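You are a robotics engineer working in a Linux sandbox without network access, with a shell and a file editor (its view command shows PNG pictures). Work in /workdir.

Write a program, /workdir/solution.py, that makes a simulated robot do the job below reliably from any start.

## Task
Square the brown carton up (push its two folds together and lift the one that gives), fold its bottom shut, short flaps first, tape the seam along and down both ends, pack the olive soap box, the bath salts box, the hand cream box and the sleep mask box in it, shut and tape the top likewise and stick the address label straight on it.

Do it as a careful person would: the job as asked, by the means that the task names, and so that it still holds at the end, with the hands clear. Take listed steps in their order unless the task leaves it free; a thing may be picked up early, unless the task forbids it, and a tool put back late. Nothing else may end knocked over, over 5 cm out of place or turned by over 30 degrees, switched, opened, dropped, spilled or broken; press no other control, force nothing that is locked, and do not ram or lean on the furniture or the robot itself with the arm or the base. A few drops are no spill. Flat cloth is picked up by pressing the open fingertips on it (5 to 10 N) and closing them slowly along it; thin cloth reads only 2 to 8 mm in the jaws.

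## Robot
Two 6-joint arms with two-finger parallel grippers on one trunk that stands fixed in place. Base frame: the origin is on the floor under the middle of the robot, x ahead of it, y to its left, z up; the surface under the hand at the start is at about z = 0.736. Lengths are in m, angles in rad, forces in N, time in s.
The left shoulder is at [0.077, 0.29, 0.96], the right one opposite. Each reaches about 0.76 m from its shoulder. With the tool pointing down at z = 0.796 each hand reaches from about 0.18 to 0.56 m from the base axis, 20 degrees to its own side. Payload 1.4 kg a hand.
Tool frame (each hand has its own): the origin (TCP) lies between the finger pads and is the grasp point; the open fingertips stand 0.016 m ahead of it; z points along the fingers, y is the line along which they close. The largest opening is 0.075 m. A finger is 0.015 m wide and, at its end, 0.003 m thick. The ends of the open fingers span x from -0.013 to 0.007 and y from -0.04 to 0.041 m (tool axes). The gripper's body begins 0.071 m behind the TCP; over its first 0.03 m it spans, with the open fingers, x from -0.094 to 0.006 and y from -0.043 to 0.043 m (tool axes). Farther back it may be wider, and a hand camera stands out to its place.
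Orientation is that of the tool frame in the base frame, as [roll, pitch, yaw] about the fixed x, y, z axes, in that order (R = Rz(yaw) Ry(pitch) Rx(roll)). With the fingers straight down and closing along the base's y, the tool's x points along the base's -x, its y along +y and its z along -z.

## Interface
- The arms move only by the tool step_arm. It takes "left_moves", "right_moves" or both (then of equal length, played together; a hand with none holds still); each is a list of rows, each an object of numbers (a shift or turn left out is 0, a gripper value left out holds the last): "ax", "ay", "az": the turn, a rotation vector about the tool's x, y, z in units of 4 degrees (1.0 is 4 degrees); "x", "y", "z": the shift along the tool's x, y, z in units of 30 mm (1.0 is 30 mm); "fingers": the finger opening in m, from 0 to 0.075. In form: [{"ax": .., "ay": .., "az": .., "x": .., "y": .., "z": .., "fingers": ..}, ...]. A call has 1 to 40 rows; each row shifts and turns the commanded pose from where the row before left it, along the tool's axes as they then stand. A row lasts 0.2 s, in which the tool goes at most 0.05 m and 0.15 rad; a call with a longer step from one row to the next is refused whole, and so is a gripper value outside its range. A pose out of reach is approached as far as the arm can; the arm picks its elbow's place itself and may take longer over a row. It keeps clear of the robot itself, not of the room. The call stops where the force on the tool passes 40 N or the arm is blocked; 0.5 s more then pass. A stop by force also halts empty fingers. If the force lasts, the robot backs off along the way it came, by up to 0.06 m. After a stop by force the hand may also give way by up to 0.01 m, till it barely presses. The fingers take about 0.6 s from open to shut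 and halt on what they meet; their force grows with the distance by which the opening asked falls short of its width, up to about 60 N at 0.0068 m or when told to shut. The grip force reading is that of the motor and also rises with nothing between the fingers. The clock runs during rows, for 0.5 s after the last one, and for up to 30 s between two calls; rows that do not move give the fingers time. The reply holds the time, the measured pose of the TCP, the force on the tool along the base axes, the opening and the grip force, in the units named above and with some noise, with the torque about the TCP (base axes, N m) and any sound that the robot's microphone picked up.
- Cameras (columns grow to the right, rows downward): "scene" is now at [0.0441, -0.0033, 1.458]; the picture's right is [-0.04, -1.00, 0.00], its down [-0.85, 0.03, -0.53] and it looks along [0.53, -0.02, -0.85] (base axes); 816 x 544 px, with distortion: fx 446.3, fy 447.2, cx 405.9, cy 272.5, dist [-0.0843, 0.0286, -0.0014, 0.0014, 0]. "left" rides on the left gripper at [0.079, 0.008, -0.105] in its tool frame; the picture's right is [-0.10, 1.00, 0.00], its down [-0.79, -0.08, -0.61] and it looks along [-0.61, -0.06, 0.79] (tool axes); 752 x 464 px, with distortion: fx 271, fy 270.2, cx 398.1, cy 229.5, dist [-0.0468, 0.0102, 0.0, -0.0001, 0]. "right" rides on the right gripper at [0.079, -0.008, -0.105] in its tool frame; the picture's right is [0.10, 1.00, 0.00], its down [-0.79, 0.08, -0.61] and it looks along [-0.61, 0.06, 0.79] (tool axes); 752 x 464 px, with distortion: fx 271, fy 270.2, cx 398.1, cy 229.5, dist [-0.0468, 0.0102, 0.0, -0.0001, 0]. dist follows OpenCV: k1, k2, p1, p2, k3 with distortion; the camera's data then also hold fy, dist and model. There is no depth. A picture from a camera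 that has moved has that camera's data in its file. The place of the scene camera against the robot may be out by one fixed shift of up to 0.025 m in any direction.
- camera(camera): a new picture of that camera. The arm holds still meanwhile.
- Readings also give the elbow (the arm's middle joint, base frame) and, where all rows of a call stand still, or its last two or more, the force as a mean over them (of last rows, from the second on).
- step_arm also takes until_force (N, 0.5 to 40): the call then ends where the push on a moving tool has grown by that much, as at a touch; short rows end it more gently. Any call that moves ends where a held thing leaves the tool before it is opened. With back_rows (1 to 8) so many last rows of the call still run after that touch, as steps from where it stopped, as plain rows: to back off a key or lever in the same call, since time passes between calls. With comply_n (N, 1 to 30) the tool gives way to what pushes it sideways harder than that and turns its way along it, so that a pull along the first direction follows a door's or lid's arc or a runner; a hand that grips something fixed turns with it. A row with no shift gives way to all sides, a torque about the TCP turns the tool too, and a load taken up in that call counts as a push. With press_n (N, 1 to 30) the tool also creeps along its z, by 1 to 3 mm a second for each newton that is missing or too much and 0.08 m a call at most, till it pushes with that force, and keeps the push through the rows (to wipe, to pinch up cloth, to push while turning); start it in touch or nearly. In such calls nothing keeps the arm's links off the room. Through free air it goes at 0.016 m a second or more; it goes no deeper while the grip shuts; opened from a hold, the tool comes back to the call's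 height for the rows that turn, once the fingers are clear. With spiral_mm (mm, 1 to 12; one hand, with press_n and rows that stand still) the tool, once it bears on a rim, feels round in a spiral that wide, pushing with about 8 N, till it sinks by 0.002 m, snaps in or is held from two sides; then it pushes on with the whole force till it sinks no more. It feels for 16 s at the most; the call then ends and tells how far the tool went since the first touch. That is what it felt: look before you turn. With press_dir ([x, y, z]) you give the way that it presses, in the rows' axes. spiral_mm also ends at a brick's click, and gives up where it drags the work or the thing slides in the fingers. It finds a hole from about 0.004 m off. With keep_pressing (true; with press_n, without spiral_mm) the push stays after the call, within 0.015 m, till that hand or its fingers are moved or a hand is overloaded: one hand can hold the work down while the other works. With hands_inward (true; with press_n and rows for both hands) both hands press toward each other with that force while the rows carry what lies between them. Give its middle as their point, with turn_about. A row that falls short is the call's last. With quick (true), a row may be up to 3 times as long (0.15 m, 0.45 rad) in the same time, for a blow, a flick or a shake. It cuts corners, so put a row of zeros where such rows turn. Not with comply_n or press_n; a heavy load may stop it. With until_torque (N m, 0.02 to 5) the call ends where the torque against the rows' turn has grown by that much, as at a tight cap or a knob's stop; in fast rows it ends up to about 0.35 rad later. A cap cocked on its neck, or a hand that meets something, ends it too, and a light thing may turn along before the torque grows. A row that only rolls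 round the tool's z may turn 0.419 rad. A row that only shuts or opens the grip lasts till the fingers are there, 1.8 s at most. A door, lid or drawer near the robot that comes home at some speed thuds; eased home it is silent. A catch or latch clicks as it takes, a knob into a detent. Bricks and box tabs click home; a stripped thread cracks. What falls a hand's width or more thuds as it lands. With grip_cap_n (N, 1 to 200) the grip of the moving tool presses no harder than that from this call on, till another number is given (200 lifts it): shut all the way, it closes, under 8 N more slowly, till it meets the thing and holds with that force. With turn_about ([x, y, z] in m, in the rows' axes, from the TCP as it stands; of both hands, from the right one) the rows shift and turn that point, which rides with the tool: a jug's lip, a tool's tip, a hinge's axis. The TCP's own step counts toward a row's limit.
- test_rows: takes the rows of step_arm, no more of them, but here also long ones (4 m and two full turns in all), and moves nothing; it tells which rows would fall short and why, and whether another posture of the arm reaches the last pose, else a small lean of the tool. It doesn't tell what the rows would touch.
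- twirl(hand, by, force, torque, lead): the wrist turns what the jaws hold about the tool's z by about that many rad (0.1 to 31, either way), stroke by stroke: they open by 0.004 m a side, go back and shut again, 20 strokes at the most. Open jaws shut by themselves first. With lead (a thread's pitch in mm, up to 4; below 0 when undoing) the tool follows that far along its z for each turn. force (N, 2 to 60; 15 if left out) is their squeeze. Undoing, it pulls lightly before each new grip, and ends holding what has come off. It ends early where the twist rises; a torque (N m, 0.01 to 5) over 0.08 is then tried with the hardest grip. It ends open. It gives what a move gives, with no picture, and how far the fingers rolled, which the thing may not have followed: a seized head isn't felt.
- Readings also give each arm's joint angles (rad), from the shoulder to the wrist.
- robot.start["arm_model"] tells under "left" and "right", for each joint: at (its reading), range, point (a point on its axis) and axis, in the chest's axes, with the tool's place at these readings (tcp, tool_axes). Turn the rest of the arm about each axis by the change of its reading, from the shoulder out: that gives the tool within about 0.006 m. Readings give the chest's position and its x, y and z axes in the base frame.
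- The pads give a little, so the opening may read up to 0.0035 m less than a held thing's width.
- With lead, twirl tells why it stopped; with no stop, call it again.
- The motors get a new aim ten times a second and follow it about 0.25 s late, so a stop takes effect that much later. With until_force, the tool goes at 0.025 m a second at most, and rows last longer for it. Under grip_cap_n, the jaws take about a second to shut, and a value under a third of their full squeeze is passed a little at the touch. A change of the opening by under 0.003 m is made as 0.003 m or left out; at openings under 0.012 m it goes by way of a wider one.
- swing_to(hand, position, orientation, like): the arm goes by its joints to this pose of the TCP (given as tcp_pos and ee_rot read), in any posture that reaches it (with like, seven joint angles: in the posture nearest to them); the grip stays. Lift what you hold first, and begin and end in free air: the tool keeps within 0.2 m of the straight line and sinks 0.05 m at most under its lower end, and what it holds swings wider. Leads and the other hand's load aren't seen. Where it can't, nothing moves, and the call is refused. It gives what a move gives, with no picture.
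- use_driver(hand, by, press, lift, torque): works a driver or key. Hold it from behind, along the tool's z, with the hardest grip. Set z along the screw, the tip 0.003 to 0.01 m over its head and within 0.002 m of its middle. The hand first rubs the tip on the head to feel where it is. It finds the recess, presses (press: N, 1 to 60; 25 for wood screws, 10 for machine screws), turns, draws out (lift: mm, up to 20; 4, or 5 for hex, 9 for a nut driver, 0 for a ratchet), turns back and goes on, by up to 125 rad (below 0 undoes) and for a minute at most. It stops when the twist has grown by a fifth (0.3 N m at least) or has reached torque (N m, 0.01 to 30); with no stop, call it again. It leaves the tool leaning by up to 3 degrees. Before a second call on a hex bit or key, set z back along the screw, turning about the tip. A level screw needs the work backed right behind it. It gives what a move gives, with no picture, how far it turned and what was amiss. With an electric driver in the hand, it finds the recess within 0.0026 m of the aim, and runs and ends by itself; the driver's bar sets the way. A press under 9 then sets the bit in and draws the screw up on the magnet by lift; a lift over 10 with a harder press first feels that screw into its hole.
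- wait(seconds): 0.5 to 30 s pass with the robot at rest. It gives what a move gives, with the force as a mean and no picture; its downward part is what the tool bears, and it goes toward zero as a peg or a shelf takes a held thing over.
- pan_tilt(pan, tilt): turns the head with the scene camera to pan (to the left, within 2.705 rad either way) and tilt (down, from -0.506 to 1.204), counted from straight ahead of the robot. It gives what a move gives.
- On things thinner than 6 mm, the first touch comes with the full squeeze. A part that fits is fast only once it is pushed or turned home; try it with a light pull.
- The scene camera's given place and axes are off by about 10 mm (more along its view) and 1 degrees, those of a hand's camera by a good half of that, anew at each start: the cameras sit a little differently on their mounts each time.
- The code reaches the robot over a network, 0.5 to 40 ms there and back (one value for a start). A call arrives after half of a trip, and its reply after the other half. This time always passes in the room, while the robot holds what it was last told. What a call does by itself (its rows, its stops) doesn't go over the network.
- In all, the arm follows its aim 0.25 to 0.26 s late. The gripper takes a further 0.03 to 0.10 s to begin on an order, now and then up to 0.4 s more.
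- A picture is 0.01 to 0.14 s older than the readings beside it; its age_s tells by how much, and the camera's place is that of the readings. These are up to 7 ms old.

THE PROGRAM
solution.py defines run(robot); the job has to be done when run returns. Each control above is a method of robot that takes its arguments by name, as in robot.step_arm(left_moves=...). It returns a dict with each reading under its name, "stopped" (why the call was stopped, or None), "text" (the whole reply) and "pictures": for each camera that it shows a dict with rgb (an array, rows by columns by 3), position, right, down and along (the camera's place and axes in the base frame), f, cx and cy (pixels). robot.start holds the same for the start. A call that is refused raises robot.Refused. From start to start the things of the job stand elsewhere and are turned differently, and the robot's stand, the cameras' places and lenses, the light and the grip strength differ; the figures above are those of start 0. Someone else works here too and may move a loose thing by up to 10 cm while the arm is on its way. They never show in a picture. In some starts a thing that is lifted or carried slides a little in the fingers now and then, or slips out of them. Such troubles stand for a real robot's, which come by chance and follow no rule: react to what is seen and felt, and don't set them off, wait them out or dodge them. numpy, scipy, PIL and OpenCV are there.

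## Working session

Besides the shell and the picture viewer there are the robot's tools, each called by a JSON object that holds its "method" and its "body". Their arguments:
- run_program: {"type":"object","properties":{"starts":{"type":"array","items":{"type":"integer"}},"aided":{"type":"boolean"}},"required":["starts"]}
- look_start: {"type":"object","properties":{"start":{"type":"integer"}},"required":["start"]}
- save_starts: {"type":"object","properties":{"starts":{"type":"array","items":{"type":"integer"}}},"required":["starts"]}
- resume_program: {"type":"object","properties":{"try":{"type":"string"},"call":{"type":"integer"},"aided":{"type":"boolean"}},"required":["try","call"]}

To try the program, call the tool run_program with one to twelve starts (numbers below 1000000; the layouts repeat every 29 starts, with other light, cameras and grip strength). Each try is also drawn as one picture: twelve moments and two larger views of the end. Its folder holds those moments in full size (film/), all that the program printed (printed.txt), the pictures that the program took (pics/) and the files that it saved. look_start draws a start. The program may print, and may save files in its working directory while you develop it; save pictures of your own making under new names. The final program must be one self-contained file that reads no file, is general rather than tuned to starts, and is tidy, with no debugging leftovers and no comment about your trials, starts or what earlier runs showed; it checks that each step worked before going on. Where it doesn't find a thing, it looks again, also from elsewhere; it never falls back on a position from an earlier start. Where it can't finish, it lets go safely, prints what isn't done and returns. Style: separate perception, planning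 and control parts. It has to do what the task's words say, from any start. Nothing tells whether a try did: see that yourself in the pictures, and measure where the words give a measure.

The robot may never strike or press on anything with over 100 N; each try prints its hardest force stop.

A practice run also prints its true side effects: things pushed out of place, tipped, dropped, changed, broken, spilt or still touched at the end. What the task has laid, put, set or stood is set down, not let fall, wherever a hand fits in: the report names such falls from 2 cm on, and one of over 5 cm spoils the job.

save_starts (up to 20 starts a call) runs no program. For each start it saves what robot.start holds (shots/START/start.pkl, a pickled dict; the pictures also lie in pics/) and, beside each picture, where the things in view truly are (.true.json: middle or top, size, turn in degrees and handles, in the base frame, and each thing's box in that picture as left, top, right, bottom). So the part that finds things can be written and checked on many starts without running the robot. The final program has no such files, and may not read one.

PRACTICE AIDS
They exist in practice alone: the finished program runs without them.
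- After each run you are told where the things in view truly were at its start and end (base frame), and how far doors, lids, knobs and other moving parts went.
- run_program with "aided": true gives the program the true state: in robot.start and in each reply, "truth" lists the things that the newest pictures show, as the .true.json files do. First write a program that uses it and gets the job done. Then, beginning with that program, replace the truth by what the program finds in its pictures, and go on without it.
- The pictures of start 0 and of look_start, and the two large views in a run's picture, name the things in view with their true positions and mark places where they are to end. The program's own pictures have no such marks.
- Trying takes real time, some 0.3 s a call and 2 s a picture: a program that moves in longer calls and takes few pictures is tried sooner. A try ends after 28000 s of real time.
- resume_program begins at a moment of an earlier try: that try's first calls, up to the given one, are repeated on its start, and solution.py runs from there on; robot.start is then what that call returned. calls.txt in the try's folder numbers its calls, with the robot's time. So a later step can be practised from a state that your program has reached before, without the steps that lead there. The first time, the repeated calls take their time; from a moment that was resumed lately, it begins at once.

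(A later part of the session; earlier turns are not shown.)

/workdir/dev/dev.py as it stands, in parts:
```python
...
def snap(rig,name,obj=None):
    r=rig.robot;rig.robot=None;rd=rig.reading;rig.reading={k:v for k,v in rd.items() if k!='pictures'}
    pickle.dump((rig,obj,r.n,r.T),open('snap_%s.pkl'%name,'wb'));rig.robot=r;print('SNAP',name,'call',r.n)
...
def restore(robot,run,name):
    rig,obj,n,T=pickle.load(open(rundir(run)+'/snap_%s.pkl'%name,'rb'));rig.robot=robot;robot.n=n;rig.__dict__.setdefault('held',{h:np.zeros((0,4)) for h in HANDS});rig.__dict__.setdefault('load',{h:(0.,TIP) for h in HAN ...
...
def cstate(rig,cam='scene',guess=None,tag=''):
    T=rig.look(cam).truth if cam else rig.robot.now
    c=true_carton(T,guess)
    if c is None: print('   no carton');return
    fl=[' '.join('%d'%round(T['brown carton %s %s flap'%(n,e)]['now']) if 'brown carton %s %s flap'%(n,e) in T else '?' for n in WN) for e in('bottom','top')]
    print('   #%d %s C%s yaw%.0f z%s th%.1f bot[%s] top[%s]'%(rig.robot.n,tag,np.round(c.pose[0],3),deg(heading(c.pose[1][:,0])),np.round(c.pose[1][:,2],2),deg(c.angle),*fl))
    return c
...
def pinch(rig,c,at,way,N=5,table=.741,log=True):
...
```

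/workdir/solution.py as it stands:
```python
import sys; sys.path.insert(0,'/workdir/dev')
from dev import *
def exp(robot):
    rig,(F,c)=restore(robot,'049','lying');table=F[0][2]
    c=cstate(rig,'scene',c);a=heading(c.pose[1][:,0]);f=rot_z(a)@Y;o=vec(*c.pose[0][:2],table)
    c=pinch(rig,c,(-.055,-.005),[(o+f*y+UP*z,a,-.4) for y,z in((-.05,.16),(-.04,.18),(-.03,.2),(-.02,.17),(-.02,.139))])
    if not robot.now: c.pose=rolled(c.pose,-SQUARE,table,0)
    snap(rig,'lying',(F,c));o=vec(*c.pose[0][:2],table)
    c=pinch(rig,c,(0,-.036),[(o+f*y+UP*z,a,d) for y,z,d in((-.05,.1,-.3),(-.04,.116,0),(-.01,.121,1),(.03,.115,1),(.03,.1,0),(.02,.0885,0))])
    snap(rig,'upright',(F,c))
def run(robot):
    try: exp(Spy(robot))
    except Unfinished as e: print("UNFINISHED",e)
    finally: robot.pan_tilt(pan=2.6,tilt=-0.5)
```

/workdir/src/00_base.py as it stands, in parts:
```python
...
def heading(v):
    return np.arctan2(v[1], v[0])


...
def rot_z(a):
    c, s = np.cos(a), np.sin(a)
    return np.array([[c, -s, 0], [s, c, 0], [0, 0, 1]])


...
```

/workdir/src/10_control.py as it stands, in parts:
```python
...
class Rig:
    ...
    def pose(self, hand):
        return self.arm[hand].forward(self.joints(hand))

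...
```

```bash
cd /workdir && cat src/20_calib.py; cat dev/mk.sh dev/dry.py dev/v.py dev/build.py; cat tmp/lay.py
```

```text
# ======================================================================================
# Perception: the flat carton, and the robot's own errors
# ======================================================================================

def sample(image, pixels):
    """An image's values at pixels of any shape."""
    flat = np.clip(np.reshape(pixels, (-1, 2)), -10, 1e4).astype(np.float32)
    padded = np.zeros((-(-len(flat) // 1024) * 1024, 2), np.float32)
    padded[:len(flat)] = flat
    values = cv2.remap(image, padded.reshape(-1, 1024, 2), None, cv2.INTER_LINEAR, borderValue=0)
    return values.reshape((-1,) + image.shape[2:])[:len(flat)].reshape(np.shape(pixels)[:-1] + image.shape[2:])


def log_colours(view, blur=0.7):
    return np.log(cv2.GaussianBlur(view.rgb.astype(np.float32), (0, 0), blur) + 6)


def likeness(colours, colour, hue=0.09, light=0.35):
    """1 where log colours are like a colour, falling to 0; differences in brightness count less."""
    difference = colours - np.float32(colour)
    brightness = difference.mean(-1)
    tint = norm(difference - brightness[..., None], axis=-1)
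    return np.exp(-0.5 * ((tint / hue) ** 2 + (brightness / light) ** 2)).astype(np.float32)


def unhidden(view):
    """1 where a picture shows the room and not the camera's own gripper."""
    mask = np.ones(view.rgb.shape[:2], np.float32)
    if view.name != "scene":
        pose, width = view.hands[view.name], view.widths[view.name]
        body = [(x, y, z) for x in (-0.09, 0.004) for y in (-0.05, 0.05) for z in (-0.09, -0.066)]
        parts = [body] + [[(x, s * (width / 2 + y), z) for x, y, z in (
            (0.012, -0.005, 0.022), (0.012, 0.011, 0.022), (0.0, 0.042, -0.06), (0.0, -0.005, -0.07),
            (-0.08, -0.005, -0.07), (-0.015, -0.005, 0.016))] for s in (-1, 1)]
        for part in parts:
            corners = np.clip(view.project(place(pose, part)), -2000, 2000).astype(np.int32)
            cv2.fillConvexPoly(mask, cv2.convexHull(corners), 0)
    mask[:3] = mask[-3:] = mask[:, :3] = mask[:, -3:] = 0
    return mask


def nudged(pose, x):
    """A pose shifted by x[:3] and turned on the spot by x[3:]."""
    return pose[0] + x[:3], turn(x[3:6]) @ pose[1]


def flat_outline():
    """Points on the outline of the flat carton's upper face and in its slits, their normals, and which are slits."""
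    half, slit = (LONG + SHORT) / 2, (SHORT - LONG) / 2
    short, long = SHORT_HINGE + FLAP, LONG_HINGE + FLAP
    lines = [((-half, -0.046), (-half, 0.046), -X, False), ((half, -0.05), (half, 0.05), X, False)]
    for s in (-1, 1):
        lines += [((INSET - half, s * short), (slit - INSET, s * short), s * Y, False),
                  ((slit + INSET, s * long), (half - INSET, s * long), s * Y, False),
                  ((INSET - half, s * 0.05), (INSET - half, s * short), -X, False),
                  ((half - INSET, s * 0.054), (half - INSET, s * long), X, False),
                  ((slit, s * 0.055), (slit, s * 0.122), X, True)]
    points, normals, slits = [], [], []
    for a, b, normal, is_slit in lines:
        count = int(norm(np.subtract(a, b)) / 0.008)
        for x, y in np.linspace(a, b, 2 * count + 1)[1::2]:
            points.append((x, y, np.interp(x, (-half, slit), (0.008, 0.0136))))
            normals.append(normal)
            slits.append(is_slit)
    return np.array(points), np.array(normals), np.array(slits)


def across(view, points, along, pose=None):
    """Pixels of points on lines, and the unit normals of those lines in the picture."""
    pixels = view.project(points, pose)
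    tangent = view.project(points + 0.002 * along, pose) - pixels
    tangent /= np.maximum(norm(tangent, axis=1), 1e-9)[:, None]
    return pixels, np.column_stack([-tangent[:, 1], tangent[:, 0]])


def sight_flat_carton(view, carton, reaches=(50, 50, 35, 20, 10, 5, 3, 3)):
    """The camera's pose in the flat carton's frame and its weights, from the carton's outline; None if unclear."""
    points, normals, slits = flat_outline()
    colours, visible = log_colours(view, 0.6), unhidden(view)
    smooth = cv2.GaussianBlur(view.rgb.astype(np.float32), (0, 0), 0.5)
    start = compose(invert(carton), view.pose)
    inside = view.project([(x, y, 0.013) for x in np.arange(-0.14, 0.15, 0.02) for y in np.arange(-0.08, 0.09, 0.02)], start)
    board = sample(colours, inside)[sample(visible, inside) > 0.99]
    board = board[board[:, 0] - board[:, 2] > 0.2]
    if len(board) < 10:
        return None
    alike = likeness(colours, np.median(board, 0))
    x = np.zeros(6)
    for reach in reaches:
        pose = nudged(start, x)
        pixels, n = across(view, points, np.cross(normals, UP), pose)
        n *= np.sign(np.sum(n * (view.project(points + 0.002 * normals, pose) - pixels), 1))[:, None]
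        coarse = reach > 5
        pitch, k = (1.0 if coarse else 0.25), 6
        offsets = np.arange(-reach - k * pitch, reach + k * pitch + 0.01, pitch)
        lines = pixels[:, None] + n[:, None] * offsets[:, None]
        shown, profile = sample(visible, lines) > 0.99, sample(smooth, lines)
        inner = sample(alike, lines) if coarse else -norm(profile - profile[:, :4].mean(1, keepdims=True), axis=2) / 40
        sums, j = np.cumsum(np.pad(inner, ((0, 0), (1, 0))), 1), np.arange(k, len(offsets) - k)
        score = (sums[:, j] - sums[:, j - k] - sums[:, j + k + 1] + sums[:, j + 1]) / k
        grey = profile[slits].mean(2)
        score[slits] = 0 if coarse else (grey[:, j - k] + grey[:, j + k] - 2 * grey[:, j]) / 60
        score *= shown[:, j - k] & shown[:, j] & shown[:, j + k]
        best = score.argmax(1)
        good = (score.max(1) > 0.3) & (coarse | ((best > 0) & (best < len(j) - 1)))
        if good.sum() < 30:
            return None
        found, sigma = (pixels + n * offsets[j[best]][:, None])[good], max(reach / 8, 0.4)

        def misses(x):
            return np.sum((view.project(points[good], nudged(start, x)) - found) * n[good], 1)

        fit = least_squares(lambda x: np.r_[misses(x) / sigma, x / np.repeat([0.04, 0.12], 3)], x, loss="cauchy", x_scale=0.01)
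        x = fit.x
    close = np.abs(misses(x)) < 1
    if close.sum() < 60:
        return None
    J = fit.jac[:len(close)][close]
    covariance = 4 * np.linalg.inv(J.T @ J + 1e-3 * np.eye(6)) + np.diag(np.repeat([0.0006, 0.002], 3) ** 2)
    return nudged(start, x), np.linalg.inv(np.linalg.cholesky(covariance))


def fingertip_model(width):
    return np.array([(0.004, s * (width / 2 + 0.002), 0.016) for s in (-1, 1)])


def find_fingertips(views):
    """Pixels of the two open fingertips, from pictures of one hand camera with changing backgrounds."""
    view = views[0]
    pose = NOMINAL[view.name].forward(view.q[view.name])
    colours = np.array([log_colours(v, 0.6) for v in views])
    tips = []
    for tip in fingertip_model(view.widths[view.name]):
        root = view.project(place(pose, tip * vec(-2.0, 1.15, -1.25)), view.told).astype(int)
        x0, y0 = view.project(place(pose, tip), view.told).astype(int) - (35, 40)
        own = np.median(colours[:, root[1] - 3:root[1] + 4, root[0] - 3:root[0] + 4], axis=(1, 2))
        finger = np.mean([likeness(c[y0:y0 + 85, x0:x0 + 70], o, 0.1, 0.4) for c, o in zip(colours, own)], 0)
        floor, peak = np.median(finger[:10]), np.percentile(finger[-15:], 90)
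        _, labels = cv2.connectedComponents(np.uint8(finger > (floor + peak) / 2))
        label = np.bincount(labels[-1], minlength=2)[1:].argmax() + 1
        rows, columns = np.nonzero(labels == label)
        if not len(rows) or rows.min() < 3 or np.sum(rows == rows.min() + 2) > 12:
            return None
        tips.append((columns[rows <= rows.min() + 2].mean() + x0, rows.min() + y0 - 0.5))
    return np.array(tips)


def calibrate(rig, carton, sightings, tips):
    """Fit the robot's errors and the flat carton's pose to sightings of the carton and of the fingertips."""
    per_arm = np.r_[rad([0.4, 0.4, 0.4, 2.5, 2.0, 2.5]), 0.003, 0.005, 0.002, 0.005, 0.005, 0.007, rad([0.5] * 3)]
    spread = np.r_[per_arm, per_arm, [0.012] * 3, rad([1.2] * 3), 0.03, 0.03, 0.02, 0.1]

    def adopt(x):
        for hand, errors in zip(HANDS, (x[:15], x[15:30])):
            arm, home = TrueArm(hand, offset=errors[:6]), rig.home[hand]
            at_home = NOMINAL[hand].forward(home)[0] - arm.forward(arm.from_reading(home))[0]
            rig.arm[hand], rig.mount[hand] = TrueArm(hand, at_home + errors[6:9], errors[:6]), errors[9:]
        rig.mount["scene"] = x[30:36]
        return carton[0] + x[36:39], rot_z(x[39]) @ carton[1]

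    def misses(z):
        frame = invert(adopt(z * spread))
        parts = [z]
        for view, (seen, weights) in sightings:
            rig.correct(view, [] if view.name == "scene" else [view.name])
            p, R = compose(frame, view.pose)
            parts.append(weights @ np.r_[p - seen[0], turn_of(R @ seen[1].T)])
        for view, pixels in tips:
            rig.correct(view, [] if view.name == "scene" else [view.name])
            parts.append((view.project(place(view.hands[view.name], fingertip_model(view.widths[view.name]))) - pixels).ravel() / 1.2)
        return np.concatenate(parts)

    fit = least_squares(misses, np.zeros(len(spread)), loss="soft_l1", f_scale=1.5, max_nfev=15)
    return adopt(fit.x * spread), np.sqrt(np.mean(fit.fun[len(spread):] ** 2))
#!/bin/bash
{ echo "import sys; sys.path.insert(0,'/workdir/dev')"; echo "from dev import *"; cat; cat <<'X'
def run(robot):
    try: exp(Spy(robot))
    except Unfinished as e: print("UNFINISHED",e)
    finally: robot.pan_tilt(pan=2.6,tilt=-0.5)
X
} > /workdir/solution.py
"dry run of solution.py with an ideal robot: prints slack warnings only"
import sys;sys.path.insert(0,'/workdir/dev')
import dev
from dev import *
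def follow(s,paths,fingers=None,hold=0):
    for h,p in paths.items():
        sl=min(s.arm[h].slack(x) for x in p)
        if sl<0: print('  path slack',h,round(sl,2))
        s.aim[h]=p[-1]
        if fingers and h in fingers: s.reading[h+'_grip_width']=fingers[h]
    return True
Rig.follow=follow;Rig.pose=lambda s,h:s.aim[h];Rig.settle=lambda s,*a,**k:None;Rig.look=lambda s,n='scene':types.SimpleNamespace(truth=s.robot.T);Rig.turn_head=lambda *a:None;Rig.wait=lambda *a:None
Rig.joints=lambda s,h:s.arm[h].joints(s.aim[h]);dev.cstate=lambda rig,cam=0,guess=None,tag='':guess
Rig.anchor=lambda *a:None;dev.gunerr=lambda *a:None;dev.regun=lambda r,t:t;dev.show=lambda *a,**k:None;dev.state=lambda rig,*a,**k:rig.robot.T;dev.snap=lambda *a,**k:None
ns={};exec(open('/workdir/solution.py').read(),ns);ns['exp'](types.SimpleNamespace(T={},now={},n=0))
from dev import *
import argparse
ap=argparse.ArgumentParser();ap.add_argument('run',nargs='?');ap.add_argument('-s',default=':');ap.add_argument('-c',type=int,default=4);ap.add_argument('-z',type=float,default=1);ap.add_argument('--hz',type=float);ap.add_argument('--crop',default='250,60,750,440');ap.add_argument('--hcrop');ap.add_argument('-n');ap.add_argument('-k');ap.add_argument('--noflip',action='store_true')
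a=ap.parse_args()
run=a.run or sorted(os.listdir('/workdir/runs'))[-1]
fs=sorted(glob.glob(rundir(run)+'/view_*.pkl'))
if a.k: fs=[f for f in fs if any((lambda r:int(r[0])<=int(f[-8:-4])<=int(r[-1]))(k.split('-')) for k in a.k.split(','))]
V=[loadview(f) for f in fs]
if a.n: V=[v for v in V if v.name in a.n.split(',')]
V=eval('V[%s]'%a.s);ims=[]
for v in V:
    im=bgr(v);cr=a.crop if v.name=='scene' else a.hcrop;z=a.z if v.name=='scene' else (a.hz or a.z*(1 if a.hcrop else .665))
    if cr: x0,y0,x1,y1=map(int,cr.split(','));im=im[y0:y1,x0:x1]
    if v.name!='scene' and not a.noflip: im=im[::-1,::-1]
    ims.append(cv2.resize(im,None,fx=z,fy=z,interpolation=cv2.INTER_CUBIC if z>1 else cv2.INTER_AREA))
mont(ims,'/workdir/tmp/m0.png',min(a.c,len(ims)),1,[v.n for v in V])
import glob
def source(): return ''.join(open(f).read() for f in sorted(glob.glob('/workdir/src/*.py')))
if __name__=='__main__': open('/workdir/solution.py','w').write(source())
import sys; sys.path.insert(0,'/workdir/dev')
from dev import *
import json
def layout(s):
    T={}
    for c in ('scene','left','right'):
        for t in json.load(open('/workdir/shots/%d/pics/000_%s.true.json'%(s,c)))['things']: T[t['name']]=t
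    return T
if __name__=='__main__':
    ims=[];K=260
    px=lambda p:np.int32(np.round(np.column_stack([(0.45-np.atleast_2d(p)[:,1])*K,(0.9-np.atleast_2d(p)[:,0])*K])))
    for s in range(29):
        T=layout(s);im=np.full((int(.75*K),int(1.2*K),3),255,np.uint8)
        for g in np.arange(-.7,.9,.1):
            cv2.line(im,tuple(px(vec(0,g))[0]),tuple(px(vec(1,g))[0]),(225,225,225) if abs(g)>.01 else (150,150,150));cv2.line(im,tuple(px(vec(g,-1))[0]),tuple(px(vec(g,1))[0]),(225,225,225) if abs(g-.4)>.01 else (150,150,150))
        def rect(c,sz,yaw,col,t=1):
            P=place((vec(c[0],c[1],0),rot_z(rad(yaw))),[(a*sz[0]/2,b*sz[1]/2,0) for a,b in((1,1),(1,-1),(-1,-1),(-1,1))]);cv2.polylines(im,[px(P)],True,col,t)
        C=true_flat(T);rect(C[0],(.38,.263),deg(heading(C[1][:,0])),(0,100,200),2)
        for n,t in T.items():
            if 'carton' in n and 'leaflet' not in n or 'size' not in t or 'centre' not in t: continue
            rect(t['centre'],t['size'],t['yaw'],(0,0,255) if 'gun' in n else (0,160,0) if 'box' in n else (255,0,0) if 'label' in n else (0,0,0))
        ims.append(im)
    mont(ims,'/workdir/tmp/m0.png',5,1,list(range(29)))
    names={}
    for s in range(29):
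        for n in layout(s): names[n]=names.get(n,0)+1
    print(names)
```

```bash
cd /workdir && for r in 021 022 028 029 032 033 037 044 053; do d=$(ls -d runs/${r}_* | head -1); echo "=== $d"; cat $d/solution.py | grep -v "^import\|^from dev\|^sys.path"; done
```

```text
=== runs/021_start14
def exp(robot):
    rig,F=restore(robot,'010','cal')
    for h in HANDS: rig.anchor(h)
    lean=lambda d,a:-UP*np.cos(rad(a))+d*np.sin(rad(a))
    for i,(la,lb) in enumerate([(3,-3),(12,6),(20,14)]):
        if i: F=(true_flat(robot.T)[0]+vec(-.002,-.003,0),true_flat(robot.T)[1])
        ex,ey=F[1][:,0],F[1][:,1]
        RL=pointing(lean(ex,la),-ex);RR=pointing(lean(-ex,lb),-ex)
        L0=holding(place(F,(-.202,0,.001)),RL);R0=holding(place(F,(.202,0,.001)),RR)
        sw(rig,left=shifted(L0,UP*.06),right=shifted(R0,UP*.06),) ;rig.grip(left=0.0,right=0.0)
        go(rig,left=shifted(L0,UP*.02),right=shifted(R0,UP*.02));rig.settle(*HANDS)
        go(rig,left=pushing(L0,-UP*1),right=pushing(R0,-UP*1),step=.006)
        L=shifted(L0,ex*.008);R=shifted(R0,-ex*.008)
        go(rig,left=pushing(L,-UP*4+ex*8),right=pushing(R,-ex*8),step=.004);show(rig);state(rig)
        R=shifted(R,UP*.02)
        for f in (10,15,20,25,30):
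            go(rig,left=pushing(L,-UP*5+ex*f),right=pushing(R,-ex*f-UP*f*.06),step=.004);show(rig,tag=f);T=state(rig,None)
            if T.get('brown carton left wall',{}).get('now',0)>4: break
        rig.look('left');rig.look('right')
        if T.get('brown carton left wall',{}).get('now',0)>4:
            snap(rig,'popped',F);return
        go(rig,left=pushing(L,-UP*4+ex*8),right=pushing(shifted(R,-UP*.02),-ex*8),step=.004)
        go(rig,left=[L0,shifted(L0,UP*.06)],right=[R0,shifted(R0,UP*.06)],step=.01);state(rig)
def run(robot):
    try: exp(Spy(robot))
    finally: robot.pan_tilt(pan=2.6,tilt=-0.5)
=== runs/022_start14
def exp(robot):
    rig,F=restore(robot,'021','popped')
    ex,ey=F[1][:,0],F[1][:,1]
    L=rig.aim['left'][:2];R=rig.aim['right'][:2];RR=R[1]
    c0=rig.where('right');R=holding(c0,RR)
    go(rig,left=pushing(L,-UP*2+ex*3),right=pushing(R,-ex*3),step=.004);show(rig);state(rig,None)
    arc=lambda a:.16*(ex*np.cos(rad(a))+UP*np.sin(rad(a)))
    def at(a,f):
        d=-unit(.22*ex+arc(a))
        go(rig,left=pushing(L,-UP*2+ex*f*abs(d@ex)),right=pushing(holding(c0+arc(a)-arc(13.1),RR),d*f+UP*.5),step=.008)
    for f in (2,4,6,8):
        at(17,f);show(rig,tag=f);state(rig,None)
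    for a,f in ((25,6),(40,4),(60,3)):
        at(a,f);show(rig,tag=a);state(rig,None)
    state(rig);rig.look('right')
    snap(rig,'sixty',F)
    p=c0+arc(60)-arc(13.1)
    for a in (75,90):
        q=p+ex*.16*(np.cos(rad(a))-.5)+UP*.006
        go(rig,left=pushing(L,-UP*2+ex*1),right=pushing(holding(q,RR),-ex*1),step=.008);show(rig,tag=a);state(rig,None)
    state(rig)
    go(rig,left=pushing(L,-UP*2),right=holding(q+ex*.1,RR),step=.008);state(rig,None);rig.wait(5);state(rig)
def run(robot):
    try: exp(Spy(robot))
    finally: robot.pan_tilt(pan=2.6,tilt=-0.5)
=== runs/028_start14
def exp(robot):
    rig,F=restore(robot,'022','sixty')
    ex,ey=F[1][:,0],F[1][:,1]
    L=rig.aim['left'][:2];RR=rig.aim['right'][1]
    B=place(F,(.03,0,.004))
    def on(a,r,out=.008):
        a=rad(a);return holding(B+r*(ex*np.cos(a)+UP*np.sin(a))+out*(ex*np.sin(a)-UP*np.cos(a)),RR)
    L=swung(L,place(L,TIP),-ey*rad(12))
    go(rig,left=pushing(L,-UP*2+ex*1),right=pushing(on(75,.145),-ex*1),step=.008)
    go(rig,left=pushing(L,-UP*2+ex*1),right=pushing(on(88,.14),-ex*1-UP*.5),step=.008);show(rig);cstate(rig)
    for i in range(4): rig.wait(30);show(rig,'right');cstate(rig,None)
    for a in (80,70,60,40): go(rig,right=shifted(on(88,.14),ex*.16*np.cos(rad(a))),step=.008);cstate(rig,None)
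    cstate(rig);snap(rig,'held',F)
def run(robot):
    try: exp(Spy(robot))
    finally: robot.pan_tilt(pan=2.6,tilt=-0.5)
=== runs/029_start14
def shape(th): return Carton((vec(.46,0,1.0),rot_y(-rad(55))@rot_z(rad(-90))),rad(th))
G=lambda c,d=0:{h:back(flap_grip(c,END_WALL[h],flip=h=='left',along=-.03*(h=='left')),d) for h in HANDS}
def exp(robot):
    rig,F=restore(robot,'028','held')
    c=true_carton(view('028',117).truth);table=F[0][2];O=true_boxes(robot.T)
    ex,ey=F[1][:,0],F[1][:,1]
    go(rig,left=shifted(rig.aim['left'],UP*.1-ex*.02),right=shifted(rig.aim['right'],UP*.05))
    rig.grip(right=.06,left=.05)
    g=flap_grip(c,LEFT,along=-.03,depth=.02,flip=1);g=swung(g,g[0],c.flap(LEFT)[1][:,0]*rad(47));n=-c.flap(LEFT)[1][:,1]
    travel(rig,'right',(vec(.33,-.35,1.03),tool(0,30)),O+c.panels());travel(rig,'left',shifted(g,-ey*.025+UP*.005),O+c.panels())
    go(rig,left=g,step=.015);rig.settle('left');rig.grip(left=.028);cstate(rig,guess=c)
    go(rig,left=shifted(g,UP*.04+ey*.005),step=.01,fingers={'left':0.0},hold=2);show(rig,'left');cstate(rig,guess=c)
    go(rig,left=shifted(g,UP*.22),step=.02);cstate(rig,guess=c)
    c=shape(38);go(rig,left=G(c)['left'],step=.02);rig.settle('left');c=cstate(rig,guess=c)
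    travel(rig,'right',G(c,.055)['right'],O+c.panels());go(rig,right=G(c)['right'],step=.015);rig.settle('right');rig.grip(right=0);show(rig)
    def to(*ths):
        go(rig,step=.015,**{h:[G(shape(t))[h] for t in ths] for h in HANDS});show(rig);return cstate(rig,guess=c)
    to(40);snap(rig,'two',F)
    to(70,100,130);to(100,70);rig.grip(right=.075);cstate(rig,guess=c);rig.grip(right=0)
    to(100,130,150);to(120,90);rig.grip(right=.075);cstate(rig,guess=c);rig.grip(right=0)
    snap(rig,'bent',F)
def run(robot):
    try: exp(Spy(robot))
    except Unfinished as e: print("UNFINISHED",e)
    finally: robot.pan_tilt(pan=2.6,tilt=-0.5)
=== runs/032_start14
def shape(th): return Carton((vec(.46,0,1.0),rot_y(-rad(55))@rot_z(rad(-90))),rad(th))
G=lambda c,d=0:{h:back(flap_grip(c,END_WALL[h],flip=h=='left',along=-.03*(h=='left')),d) for h in HANDS}
def exp(robot):
    rig,F=restore(robot,'029','two');table=F[0][2];O=true_boxes(robot.T);c=shape(90)
    def to(*ths):
        go(rig,step=.015,**{h:[G(shape(t))[h] for t in ths] for h in HANDS});return cstate(rig,None,guess=c)
    to(70,100,138);to(88)
    c=Carton((vec(.38,-.14,table+.1315),rot_z(rad(-90))));c.flaps[0,[1,3]]=rad([-15,-35])
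    up=lambda P,d:{h:shifted(p,UP*d) for h,p in P.items()}
    go(rig,step=.02,**up(G(c),.02));rig.settle(*HANDS)
    go(rig,step=.008,**up(G(c),-.003));show(rig);c=cstate(rig,guess=c);snap(rig,'down',(F,c))
    R={h:rig.aim[h][1] for h in HANDS};c.angle=SQUARE
    def P(h,a,w,r=.045):
        out=-np.sign(R[h][:,1]@c.wall(END_WALL[h])[1][:,1])
        return holding(place(c.flap(END_WALL[h],UPPER,rad(a)),(-.03*(h=='left'),-BOARD/2,r)),R[h],vec(0,out*w/2,.016))
    def to(A,w):
        go(rig,step=.006,fingers=dict(left=w,right=w),**{h:[P(h,a,w) for a in A] for h in HANDS});show(rig);return cstate(rig,None,guess=c)
    to([-10],.025);to([10],.05);to([30],.05);cstate(rig,guess=c);to([50],.05);to([70],.05);to([90],.05);cstate(rig,guess=c);to([110,125],.05)
    c=cstate(rig,guess=c);snap(rig,'short',(F,c))
    go(rig,step=.01,**up(rig.aim,.09));rig.wait(3);cstate(rig,guess=c)
def run(robot):
    try: exp(Spy(robot))
    except Unfinished as e: print("UNFINISHED",e)
    finally: robot.pan_tilt(pan=2.6,tilt=-0.5)
=== runs/033_start14
def exp(robot):
    rig,(F,c)=restore(robot,'032','down');table=F[0][2];O=true_boxes(robot.T);c.angle=SQUARE
    h='right';cr=c.flap(RIGHT,UPPER,0);A0=rig.aim[h]
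    go(rig,step=.012,right=[swung(A0,cr[0],-cr[1][:,0]*rad(a)) for a in (10,20,30,40)]);show(rig);cstate(rig,guess=c)
    R=rig.aim[h][1]
    def P(a,w,lean,r=.05):
        Q=turn(cr[1][:,0]*rad(lean))@R
        out=-np.sign(Q[:,1]@cr[1][:,1])
        return holding(place(c.flap(RIGHT,UPPER,rad(a)),(0,-BOARD/2,r)),Q,vec(0,out*w/2,.016))
    def to(a,w,lean,r=.05):
        go(rig,step=.008,fingers=dict(right=w),right=P(a,w,lean,r));show(rig);return cstate(rig,None,guess=c)
    to(35,.02,5,.042);to(50,.045,15,.045);cstate(rig,guess=c);to(70,.05,25);to(90,.05,30);cstate(rig,guess=c);snap(rig,'one',(F,c))
    to(40,.05,30);to(15,.05,30);to(50,.05,30);to(90,.05,30);rig.wait(30);to(40,.05,30);to(15,.05,30);to(50,.05,30);to(90,.05,30);to(125,.05,40);cstate(rig,guess=c)
    to(90,.05,30);to(60,.05,30);to(30,.05,30);rig.wait(20);cstate(rig,guess=c)
def run(robot):
    try: exp(Spy(robot))
    except Unfinished as e: print("UNFINISHED",e)
    finally: robot.pan_tilt(pan=2.6,tilt=-0.5)
=== runs/037_start14
def exp(robot):
    rig,(F,c)=restore(robot,'036','shorts');table=F[0][2];O=true_boxes(robot.T)
    def st(cam=None): show(rig);return cstate(rig,cam,guess=c)
    def off(h,v): go(rig,step=.02,**{h:shifted(rig.aim[h][:2],vec(*v))})
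    off('right',(0,-.02,.13));c=st()
    R={h:leaning(c,h,35,0,'short') for h in HANDS}
    P=lambda A,N:{h:press(rig,h,c,END_WALL[h],A,R[h],.055,.02,N) for h in HANDS}
    for h in HANDS[::-1]: travel(rig,h,P(25,0)[h][0],O+c.panels())
    rig.settle(*HANDS)
    go(rig,step=.01,**P(arc(45,110),4));st();go(rig,step=.01,hold=8,**P(arc(120,135),4));st('scene')
    go(rig,step=.02,**P(arc(120,20),0));c=st('scene')
    RL=leaning(c,'left',40,20,'short');RR=leaning(c,'right',30,0,'short',-1)
    travel(rig,'left',press(rig,'left',c,NEAR,-25,RL,.07,-.08,0)[0],O+c.panels())
    H=lambda z:holding(place(c.pose,(-.05,.03,SHORT_HINGE+z)),RR)
    travel(rig,'right',H(.05),O+c.panels());rig.settle(*HANDS);go(rig,step=.01,right=pushing(H(-.02),-3*UP));st('scene');snap(rig,'held',(F,c))
    go(rig,step=.008,left=press(rig,'left',c,NEAR,arc(-10,40),RL,.06,-.08,2));st()
    go(rig,step=.008,left=press(rig,'left',c,NEAR,arc(50,70),RL,.06,-.08,4));st('scene')
    off('right',(0.005,-.03,.13));c2=st();go(rig,step=.008,left=press(rig,'left',c,NEAR,[80,90],RL,.06,-.08,8));c=st('scene');snap(rig,'near',(F,c))
    RR=leaning(c,'right',50,-15,'short')
    travel(rig,'right',press(rig,'right',c,FAR,-25,RR,.07,-.02,0)[0],O+c.panels());rig.settle('right')
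    go(rig,step=.008,right=press(rig,'right',c,FAR,arc(-10,40),RR,.06,-.02,2));st('scene')
    go(rig,step=.008,right=press(rig,'right',c,FAR,arc(50,90),RR,.06,-.02,7));c=st('scene');snap(rig,'far',(F,c))
def run(robot):
    try: exp(Spy(robot))
    except Unfinished as e: print("UNFINISHED",e)
    finally: robot.pan_tilt(pan=2.6,tilt=-0.5)
=== runs/044_start14
def exp(robot):
    rig,(F,c)=restore(robot,'037','held');table=F[0][2];O=true_boxes(robot.T)
    def st(cam=None): show(rig);return cstate(rig,cam,guess=c)
    def off(h,v): go(rig,step=.02,**{h:shifted(rig.aim[h][:2],vec(*v))})
    def G(h,a,N=0):
        t=rad(25 if h=='left' else 45)
        return pushing(compose(c.flap(NEAR if h=='left' else FAR,UPPER,rad(a)),(vec(-.1,0,.07),pointing((np.cos(t),0,-np.sin(t)),Y*SIDE[h]))),-N*UP)
    rig.grip(left=.04)
    travel(rig,'left',back(G('left',0),.05),O+c.panels());rig.settle('left');go(rig,step=.015,left=G('left',0));rig.grip(left=0)
    go(rig,step=.02,left=[G('left',a,2) for a in arc(10,45)]);st()
    off('right',(0.005,-.03,.13));c=st();rig.grip(right=.04)
    P=(G('right',0)[0],G('right',18)[1]);travel(rig,'right',shifted(P,-.045*G('right',0)[1][:,2]),O+c.panels());rig.settle('right');go(rig,step=.015,right=P);rig.grip(right=0)
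    go(rig,step=.02,right=[G('right',a,2) for a in arc(10,45)]);st('scene')
    c=Carton((vec(.43,-.17,c.pose[0][2]),rot_z(rad(-85))),c.angle)
    go(rig,step=.01,**{h:[shifted(rig.aim[h][:2],.01*UP),shifted(G(h,45),.01*UP),G(h,45,2)] for h in HANDS});st()
    go(rig,step=.02,hold=10,**{h:[G(h,a,3) for a in arc(55,80)] for h in HANDS});st()
    go(rig,step=.02,**{h:[G(h,a,0) for a in arc(65,42)] for h in HANDS})
    rig.grip(right=.035);go(rig,step=.02,right=[back(rig.aim['right'],.06),shifted(back(rig.aim['right'],.06),-.08*Y)])
    c=Carton((vec(.45,-.17,c.pose[0][2]),rot_z(rad(-55))),c.angle)
    go(rig,step=.015,left=[shifted(rig.aim['left'][:2],.005*UP),shifted(G('left',42),.005*UP),G('left',42,0)]);st()
    rig.grip(left=.035)
    go(rig,step=.02,left=back(rig.aim['left'],.05));c=st('scene');snap(rig,'longs',(F,c))
    O=true_boxes(robot.T,['red tape gun'])+c.panels();TG,GG=fetch_gun(rig,O)
    travel(rig,'right',compose(gun_at(place(c.pose,(.16,0,0.01)),-c.pose[1][:,0],105),TG),O);rig.settle('right');rig.look();gunerr(rig,TG);TG=regun(rig,TG)
    RL=leaning(c,'left',45,0,'short');rig.grip(left=.075)
    H=lambda z,N=0:pushing(holding(place(c.pose,(-.075,0,.0525+z)),RL),-N*UP)
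    travel(rig,'left',H(.08),O);rig.settle('left');go(rig,step=.01,left=H(.04,5));st()
    go(rig,step=.01,left=H(0,12),fingers=dict(left=.035));c=st('scene');snap(rig,'ready',(F,c,TG,GG))
    t=Taper(c,TG);h='right';L=rig.aim['left']
    go(rig,right=t.W(.055,108,0,.012),step=.015);rig.settle('right')
    track(rig,h,t.W(.055,108,5),left=pushing(L,-12*UP-3*t.tr));track(rig,h,t.W(.03,108,5));track(rig,h,t.W(.012,108,4));track(rig,h,t.K(20,106,2),left=L)
    track(rig,h,[t.K(a,100,1.5) for a in (45,70,90)]);track(rig,h,t.T(.085,95,5));st('scene');track(rig,h,t.T(.06,90,10))
    go(rig,left=shifted(L[:2],t.tr*.04+UP*.05));st()
    L=holding(place(c.pose,(-.03,.06,.0525)),tool(-92,55,-28));O=true_boxes(robot.T,['red tape gun'])+c.panels()
    travel(rig,'left',shifted(back(L,.03),.01*UP),O,fingers=dict(left=0));rig.settle('left')
    for x in (.02,-.03,-.08): track(rig,h,t.T(x,82+x*100,8))
    st('scene');go(rig,left=pushing(L,-10*UP),step=.01);st('scene');snap(rig,'top',(F,c,TG,GG))
def run(robot):
    try: exp(Spy(robot))
    except Unfinished as e: print("UNFINISHED",e)
    finally: robot.pan_tilt(pan=2.6,tilt=-0.5)
=== runs/053_start14
def exp(robot):
    rig,(F,c)=restore(robot,'049','lying');table=F[0][2]
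    c=cstate(rig,'scene',c);a=heading(c.pose[1][:,0]);f=rot_z(a)@Y;o=vec(*c.pose[0][:2],table)
    c=pinch(rig,c,(-.055,-.005),[(o+f*y+UP*z,a,-.4) for y,z in((-.05,.16),(-.04,.18),(-.03,.2),(-.02,.17),(-.02,.139))])
    if not robot.now: c.pose=rolled(c.pose,-SQUARE,table,0)
    snap(rig,'lying',(F,c));o=vec(*c.pose[0][:2],table)
    c=pinch(rig,c,(0,-.036),[(o+f*y+UP*z,a,d) for y,z,d in((-.05,.1,-.3),(-.04,.116,0),(-.01,.121,1),(.03,.115,1),(.03,.1,0),(.02,.0885,0))])
    snap(rig,'upright',(F,c))
def run(robot):
    try: exp(Spy(robot))
    except Unfinished as e: print("UNFINISHED",e)
    finally: robot.pan_tilt(pan=2.6,tilt=-0.5)
```

View /workdir/start0/pics/000_scene.png

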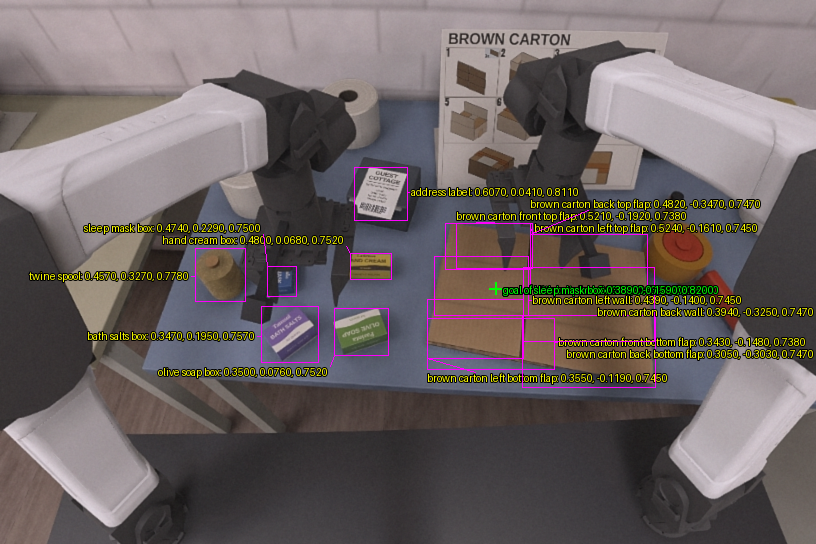

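```bash
cd /workdir && ls runs/053_start14 runs/053_start14/film | head -50; cat runs/053_start14/printed.txt; tail -22 runs/053_start14/calls.txt | cut -c1-150
```

```text
runs/053_start14:
calls.txt
film
film.png
log.pkl
pics
printed.txt
snap_lying.pkl
solution.py
view_0298.pkl
view_0310.pkl
view_0317.pkl

runs/053_start14/film:
00_565s.png
01_565s.png
02_565s.png
03_565s.png
04_565s.png
05_565s.png
06_586s.png
07_586s.png
08_592s.png
09_592s.png
10_595s.png
11_595s.png
   #298  C[ 0.431 -0.17   0.872] yaw-94 z[0. 0. 1.] th87.6 bot[? 90 ? 90] top[? 2 1 2]
pinch [20. 55.  0. 20. 45.  0.] 0.019955844122715716
!! ease left -0.001 0.83
!! ease right -0.0 0.71
#303  l [ 0.386 -0.055  0.869] lag[ 1 -2  1] a[-1  0  0] P[-1 -4  1] w0.0 | r [ 0.366 -0.28   0.872] lag[-2  0  5] a[0 0 0] P[0 4 1] w0.0
   #304  C[ 0.433 -0.17   0.89 ] yaw-93 z[0.22 0.02 0.98] th87.6 bot[90 90 90 90] top[1 1 ? 2]
       [[-112, -49, 4], [113, -58, 0]]
   #305  C[ 0.438 -0.171  0.898] yaw-93 z[0.45 0.   0.9 ] th87.6 bot[90 90 90 90] top[1 1 ? 2]
       [[-113, -49, 5], [113, -58, 1]]
   #306  C[ 0.452 -0.173  0.83 ] yaw-86 z[ 0.99  0.07 -0.12] th87.6 bot[90 90 90 90] top[1 1 1 1]
       [[-113, -113, -49], [93, -111, -87]]
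   #307  C[ 0.458 -0.173  0.824] yaw-87 z[ 1.    0.05 -0.  ] th87.6 bot[90 90 90 90] top[1 1 1 1]
       [[-106, -98, -37], [92, -97, -67]]
   #308  C[ 0.458 -0.174  0.824] yaw-87 z[1.   0.04 0.  ] th87.6 bot[90 90 90 90] top[3 1 1 1]
       [[-101, -85, -34], [86, -83, -64]]
#308  l [ 0.42  -0.074  0.909] lag[  0 -19  30] a[-5 -3 -3] P[ 0 -1 -2] w0.0 | r [ 0.398 -0.262  0.907] lag[-5 20 28] a[6 0 0] P[ 1  1 -3] w0.0
   #310  C[ 0.459 -0.185  0.838] yaw-87 z[ 1.    0.05 -0.  ] th87.6 bot[? ? ? ?] top[4 1 1 1]
SNAP lying call 310
pinch [20. 55.  0. 20. 45.  0.] 0.019955844122715716
  #314 stops so far: 1, the hardest at 44 N | stopped in row 1 (right hand): the force on the tool passed its limit at 44 N (the readings are from after the stop); the commanded pose is now the measured one
  #315 stops so far: 1, the hardest at 44 N
  #316 stops so far: 1, the hardest at 44 N
#316  l [ 0.414 -0.051  0.833] lag[0 0 0] a[0 0 0] P[0 0 0] w0.0 | r [ 0.399 -0.272  0.907] lag[-1  1  2] a[1 0 0] P[0 0 0] w0.0
   #317  C[ 0.462 -0.175  0.824] yaw-87 z[ 1.    0.06 -0.  ] th87.6 bot[? ? ? ?] top[2 1 1 1]
UNFINISHED stopped
297 565.2 s camera
298 565.2 s camera
299 570.5 s step_arm
300 576.0 s step_arm
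301 576.8 s step_arm
302 577.5 s step_arm
303 579.0 s step_arm
304 580.2 s step_arm
305 581.1 s step_arm
306 582.1 s step_arm
307 583.2 s step_arm
308 584.4 s step_arm
309 586.1 s step_arm
310 586.1 s camera
311 587.3 s step_arm
312 588.2 s step_arm
313 589.4 s step_arm
314 590.3 s step_arm
315 591.0 s swing_to
316 591.8 s swing_to
317 591.8 s camera
318 594.6 s pan_tilt
```

```bash
cd /workdir && dev/mk.sh <<'E'
def exp(robot):
    rig,(F,c)=restore(robot,'049','lying');table=F[0][2]
    c=cstate(rig,'scene',c);a=heading(c.pose[1][:,0]);f=rot_z(a)@Y;o=vec(*c.pose[0][:2],table)
    c=pinch(rig,c,(-.02,-.034),[(o+f*y+UP*z,a,d) for y,z,d in((-.02,.11,-.5),(-.03,.125,-.5),(-.03,.135,-.5),(-.03,.142,-.5),(-.03,.15,-.5),(-.035,.15,-.5),(-.02,.135,0),(.01,.128,.5),(.02,.11,0),(.02,.0885,0))],N=10)
    snap(rig,'upright',(F,c))
E
python3 dev/dry.py
```

```text
pinch [20. 55.  0. 20. 45.  0.] 0.019955844122715716
!! ease right -0.002 0.71
       [[-114, -20, -22], [114, -20, -22]]
       [[-114, -30, -7], [114, -30, -7]]
       [[-114, -30, 3], [114, -30, 3]]
       [[-114, -30, 10], [114, -30, 10]]
       [[-114, -30, 18], [114, -30, 18]]
       [[-114, -35, 18], [114, -35, 18]]
       [[-114, -20, 3], [114, -20, 3]]
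       [[-114, 10, -4], [114, 10, -4]]
       [[-114, 20, -22], [114, 20, -22]]
       [[-114, 20, -44], [114, 20, -44]]
```

{"method": "resume_program", "body": {"try": "049_start14", "call": 297, "aided": true}}

```text
start 14: the program ran to its end; ended at 593 s after 19 calls; force stops 0; side effects: none; picture: runs/054_start14/film.png
truly, at the start (base frame, m): brown carton middle [0.415, -0.135, 0.743], turned -92.0 degrees; olive soap box middle [0.365, 0.076, 0.757], turned 79.0 degrees; brown carton inside top [0.371, -0.133, 0.824], turned -92.0 degrees; bath salts box middle [0.437, 0.221, 0.763], turned 77.0 degrees; hand cream box middle [0.474, 0.082, 0.757], turned 60.0 degrees; sleep mask box middle [0.337, 0.208, 0.755], turned 159.0 degrees; address label middle [0.608, 0.067, 0.816], turned -90.0 degrees; brown carton left bottom flap middle [0.329, -0.101, 0.749], turned to 0.0 degrees (shut 90.0, open 0.0); brown carton front bottom flap middle [0.324, -0.131, 0.743], turned to 0.0 degrees (shut 90.0, open 0.0); brown carton left wall middle [0.416, -0.104, 0.749], turned to 2.0 degrees (shut 90.0, open 0.0); brown carton back bottom flap middle [0.318, -0.291, 0.752], turned to 0.0 degrees (shut 90.0, open 0.0); brown carton back wall middle [0.409, -0.294, 0.752], turned to 178.0 degrees (shut 90.0, open 0.0); brown carton left top flap middle [0.504, -0.108, 0.749], turned to 0.0 degrees (shut 90.0, open 0.0); twine spool middle [0.407, 0.32, 0.786], turned -87.0 degrees; brown carton front top flap middle [0.507, -0.138, 0.743], turned to 0.0 degrees (shut 90.0, open 0.0); brown carton back top flap middle [0.5, -0.298, 0.752], turned to 0.0 degrees (shut 90.0, open 0.0)
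truly, at the end (base frame, m): brown carton middle [0.389, -0.164, 0.872], turned -93.0 degrees; olive soap box middle [0.365, 0.076, 0.757], turned 79.0 degrees; bath salts box middle [0.437, 0.221, 0.763], turned 77.0 degrees; hand cream box middle [0.474, 0.082, 0.757], turned 60.0 degrees; sleep mask box middle [0.337, 0.208, 0.755], turned 159.0 degrees; address label middle [0.608, 0.067, 0.817], turned -90.0 degrees; brown carton right wall middle [0.464, -0.283, 0.872], turned to 87.6 degrees (shut 90.0, open 0.0); brown carton left wall middle [0.477, -0.06, 0.872], turned to 87.6 degrees (shut 90.0, open 0.0); brown carton left top flap middle [0.477, -0.061, 0.785], turned to 1.5 degrees (shut 90.0, open 0.0); brown carton right top flap middle [0.464, -0.282, 0.785], turned to 1.4 degrees (shut 90.0, open 0.0); brown carton right bottom flap middle [0.468, -0.243, 0.919], turned to 89.9 degrees (shut 90.0, open 0.0); brown carton front bottom flap middle [0.43, -0.166, 0.923], turned to 90.2 degrees (shut 90.0, open 0.0); brown carton front top flap middle [0.389, -0.164, 0.781], turned to -0.2 degrees (shut 90.0, open 0.0); brown carton back bottom flap middle [0.511, -0.177, 0.923], turned to 90.2 degrees (shut 90.0, open 0.0); brown carton back wall middle [0.552, -0.179, 0.872], turned to 92.4 degrees (shut 90.0, open 0.0); brown carton back top flap middle [0.551, -0.179, 0.781], turned to 1.4 degrees (shut 90.0, open 0.0)
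truly, parts that move: brown carton left bottom flap turns from 90 (shut) to 0 (open) degrees: 0 at the start, 0 to 89.9 on the way, 89.9 at the end; brown carton front bottom flap turns from 90 (shut) to 0 (open) degrees: 0 at the start, 0 to 90.2 on the way, 90.2 at the end; brown carton left wall turns from 90 (shut) to 0 (open) degrees: 2 at the start, 2 to 87.6 on the way, 87.6 at the end; brown carton back bottom flap turns from 90 (shut) to 0 (open) degrees: 0 at the start, 0 to 90.2 on the way, 90.2 at the end; brown carton back wall turns from 90 (shut) to 0 (open) degrees: 178 at the start, 92.4 to 178 on the way, 92.4 at the end; brown carton left top flap turns from 90 (shut) to 0 (open) degrees: 0 at the start, 0 to 1.5 on the way, 1.5 at the end; brown carton front top flap turns from 90 (shut) to 0 (open) degrees: 0 at the start, -0.3 to 0.8 on the way, -0.2 at the end; brown carton back top flap turns from 90 (shut) to 0 (open) degrees: 0 at the start, 0 to 1.4 on the way, 1.4 at the end
   #298  C[ 0.431 -0.17   0.872] yaw-94 z[0. 0. 1.] th87.6 bot[? 90 ? 90] top[? 2 1 2]
pinch [20. 55.  0. 20. 45.  0.] 0.019955844122715716
!! ease right -0.002 0.71
#303  l [ 0.423 -0.06   0.844] lag[ 3 -5  5] a[-1  0  0] P[-1 -8  1] w0.0 | r [ 0.401 -0.282  0.842] lag[-2  0  4] a[0 0 0] P[0 9 1] w0.0
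   #304  C[ 0.428 -0.167  0.882] yaw-93 z[0.02 0.03 1.  ] th87.6 bot[90 90 90 90] top[1 1 ? 2]
       [[-109, -12, -28], [114, -22, -31]]
   #305  C[ 0.42  -0.168  0.899] yaw-94 z[ 0.01 -0.    1.  ] th87.6 bot[90 90 90 90] top[1 1 ? 2]
       [[-109, -11, -27], [115, -21, -30]]
   #306  C[ 0.419 -0.167  0.908] yaw-93 z[0.03 0.01 1.  ] th87.6 bot[90 90 90 90] top[1 1 ? 2]
       [[-109, -11, -28], [114, -22, -31]]
   #307  C[ 0.419 -0.167  0.916] yaw-93 z[0.03 0.   1.  ] th87.6 bot[90 90 90 90] top[1 1 ? 2]
       [[-109, -11, -27], [115, -21, -30]]
   #308  C[ 0.418 -0.167  0.923] yaw-93 z[0.03 0.   1.  ] th87.6 bot[90 90 90 90] top[1 1 ? 2]
       [[-109, -11, -28], [114, -21, -31]]
   #309  C[ 0.414 -0.168  0.925] yaw-94 z[ 0.03 -0.    1.  ] th87.6 bot[90 90 90 90] top[1 1 ? 2]
       [[-109, -11, -27], [114, -22, -31]]
   #310  C[ 0.428 -0.169  0.907] yaw-93 z[0.04 0.01 1.  ] th87.6 bot[90 90 90 90] top[1 1 ? 2]
       [[-110, -12, -28], [114, -22, -31]]
   #311  C[ 0.458 -0.17   0.897] yaw-93 z[0.05 0.02 1.  ] th87.6 bot[90 90 90 90] top[1 1 ? 2]
       [[-110, -12, -29], [114, -21, -31]]
   #312  C[ 0.468 -0.171  0.882] yaw-93 z[0.05 0.02 1.  ] th87.6 bot[90 90 90 90] top[1 1 ? 2]
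       [[-109, -11, -29], [114, -21, -31]]
   #313  C[ 0.471 -0.172  0.872] yaw-94 z[ 0. -0.  1.] th87.6 bot[90 90 90 90] top[0 1 ? 2]
       [[-108, -12, -30], [114, -20, -34]]
#313  l [ 0.466 -0.064  0.842] lag[ 7 -6 14] a[-1 -2  0] P[-1 -9  0] w0.0 | r [ 0.444 -0.285  0.838] lag[ 1  0 10] a[0 0 0] P[ 1 10 -1] w0.0
   #315  C[ 0.471 -0.172  0.872] yaw-93 z[-0.  0.  1.] th87.6 bot[90 90 90 90] top[0 1 ? 2]
SNAP upright call 315
```

```bash
cd /workdir && python3 tmp/lay.py
```

```text
{'brown carton': 26, 'olive soap box': 29, 'brown carton inside': 29, 'bath salts box': 29, 'hand cream box': 29, 'sleep mask box': 29, 'address label': 29, 'brown carton left bottom flap': 29, 'brown carton front bottom flap': 29, 'brown carton left wall': 29, 'brown carton back bottom flap': 29, 'brown carton back wall': 29, 'brown carton left top flap': 28, 'brown carton front top flap': 26, 'brown carton back top flap': 20, 'twine spool': 29, 'brown carton right bottom flap': 4, 'label feeder': 5, 'toilet roll': 3}
```

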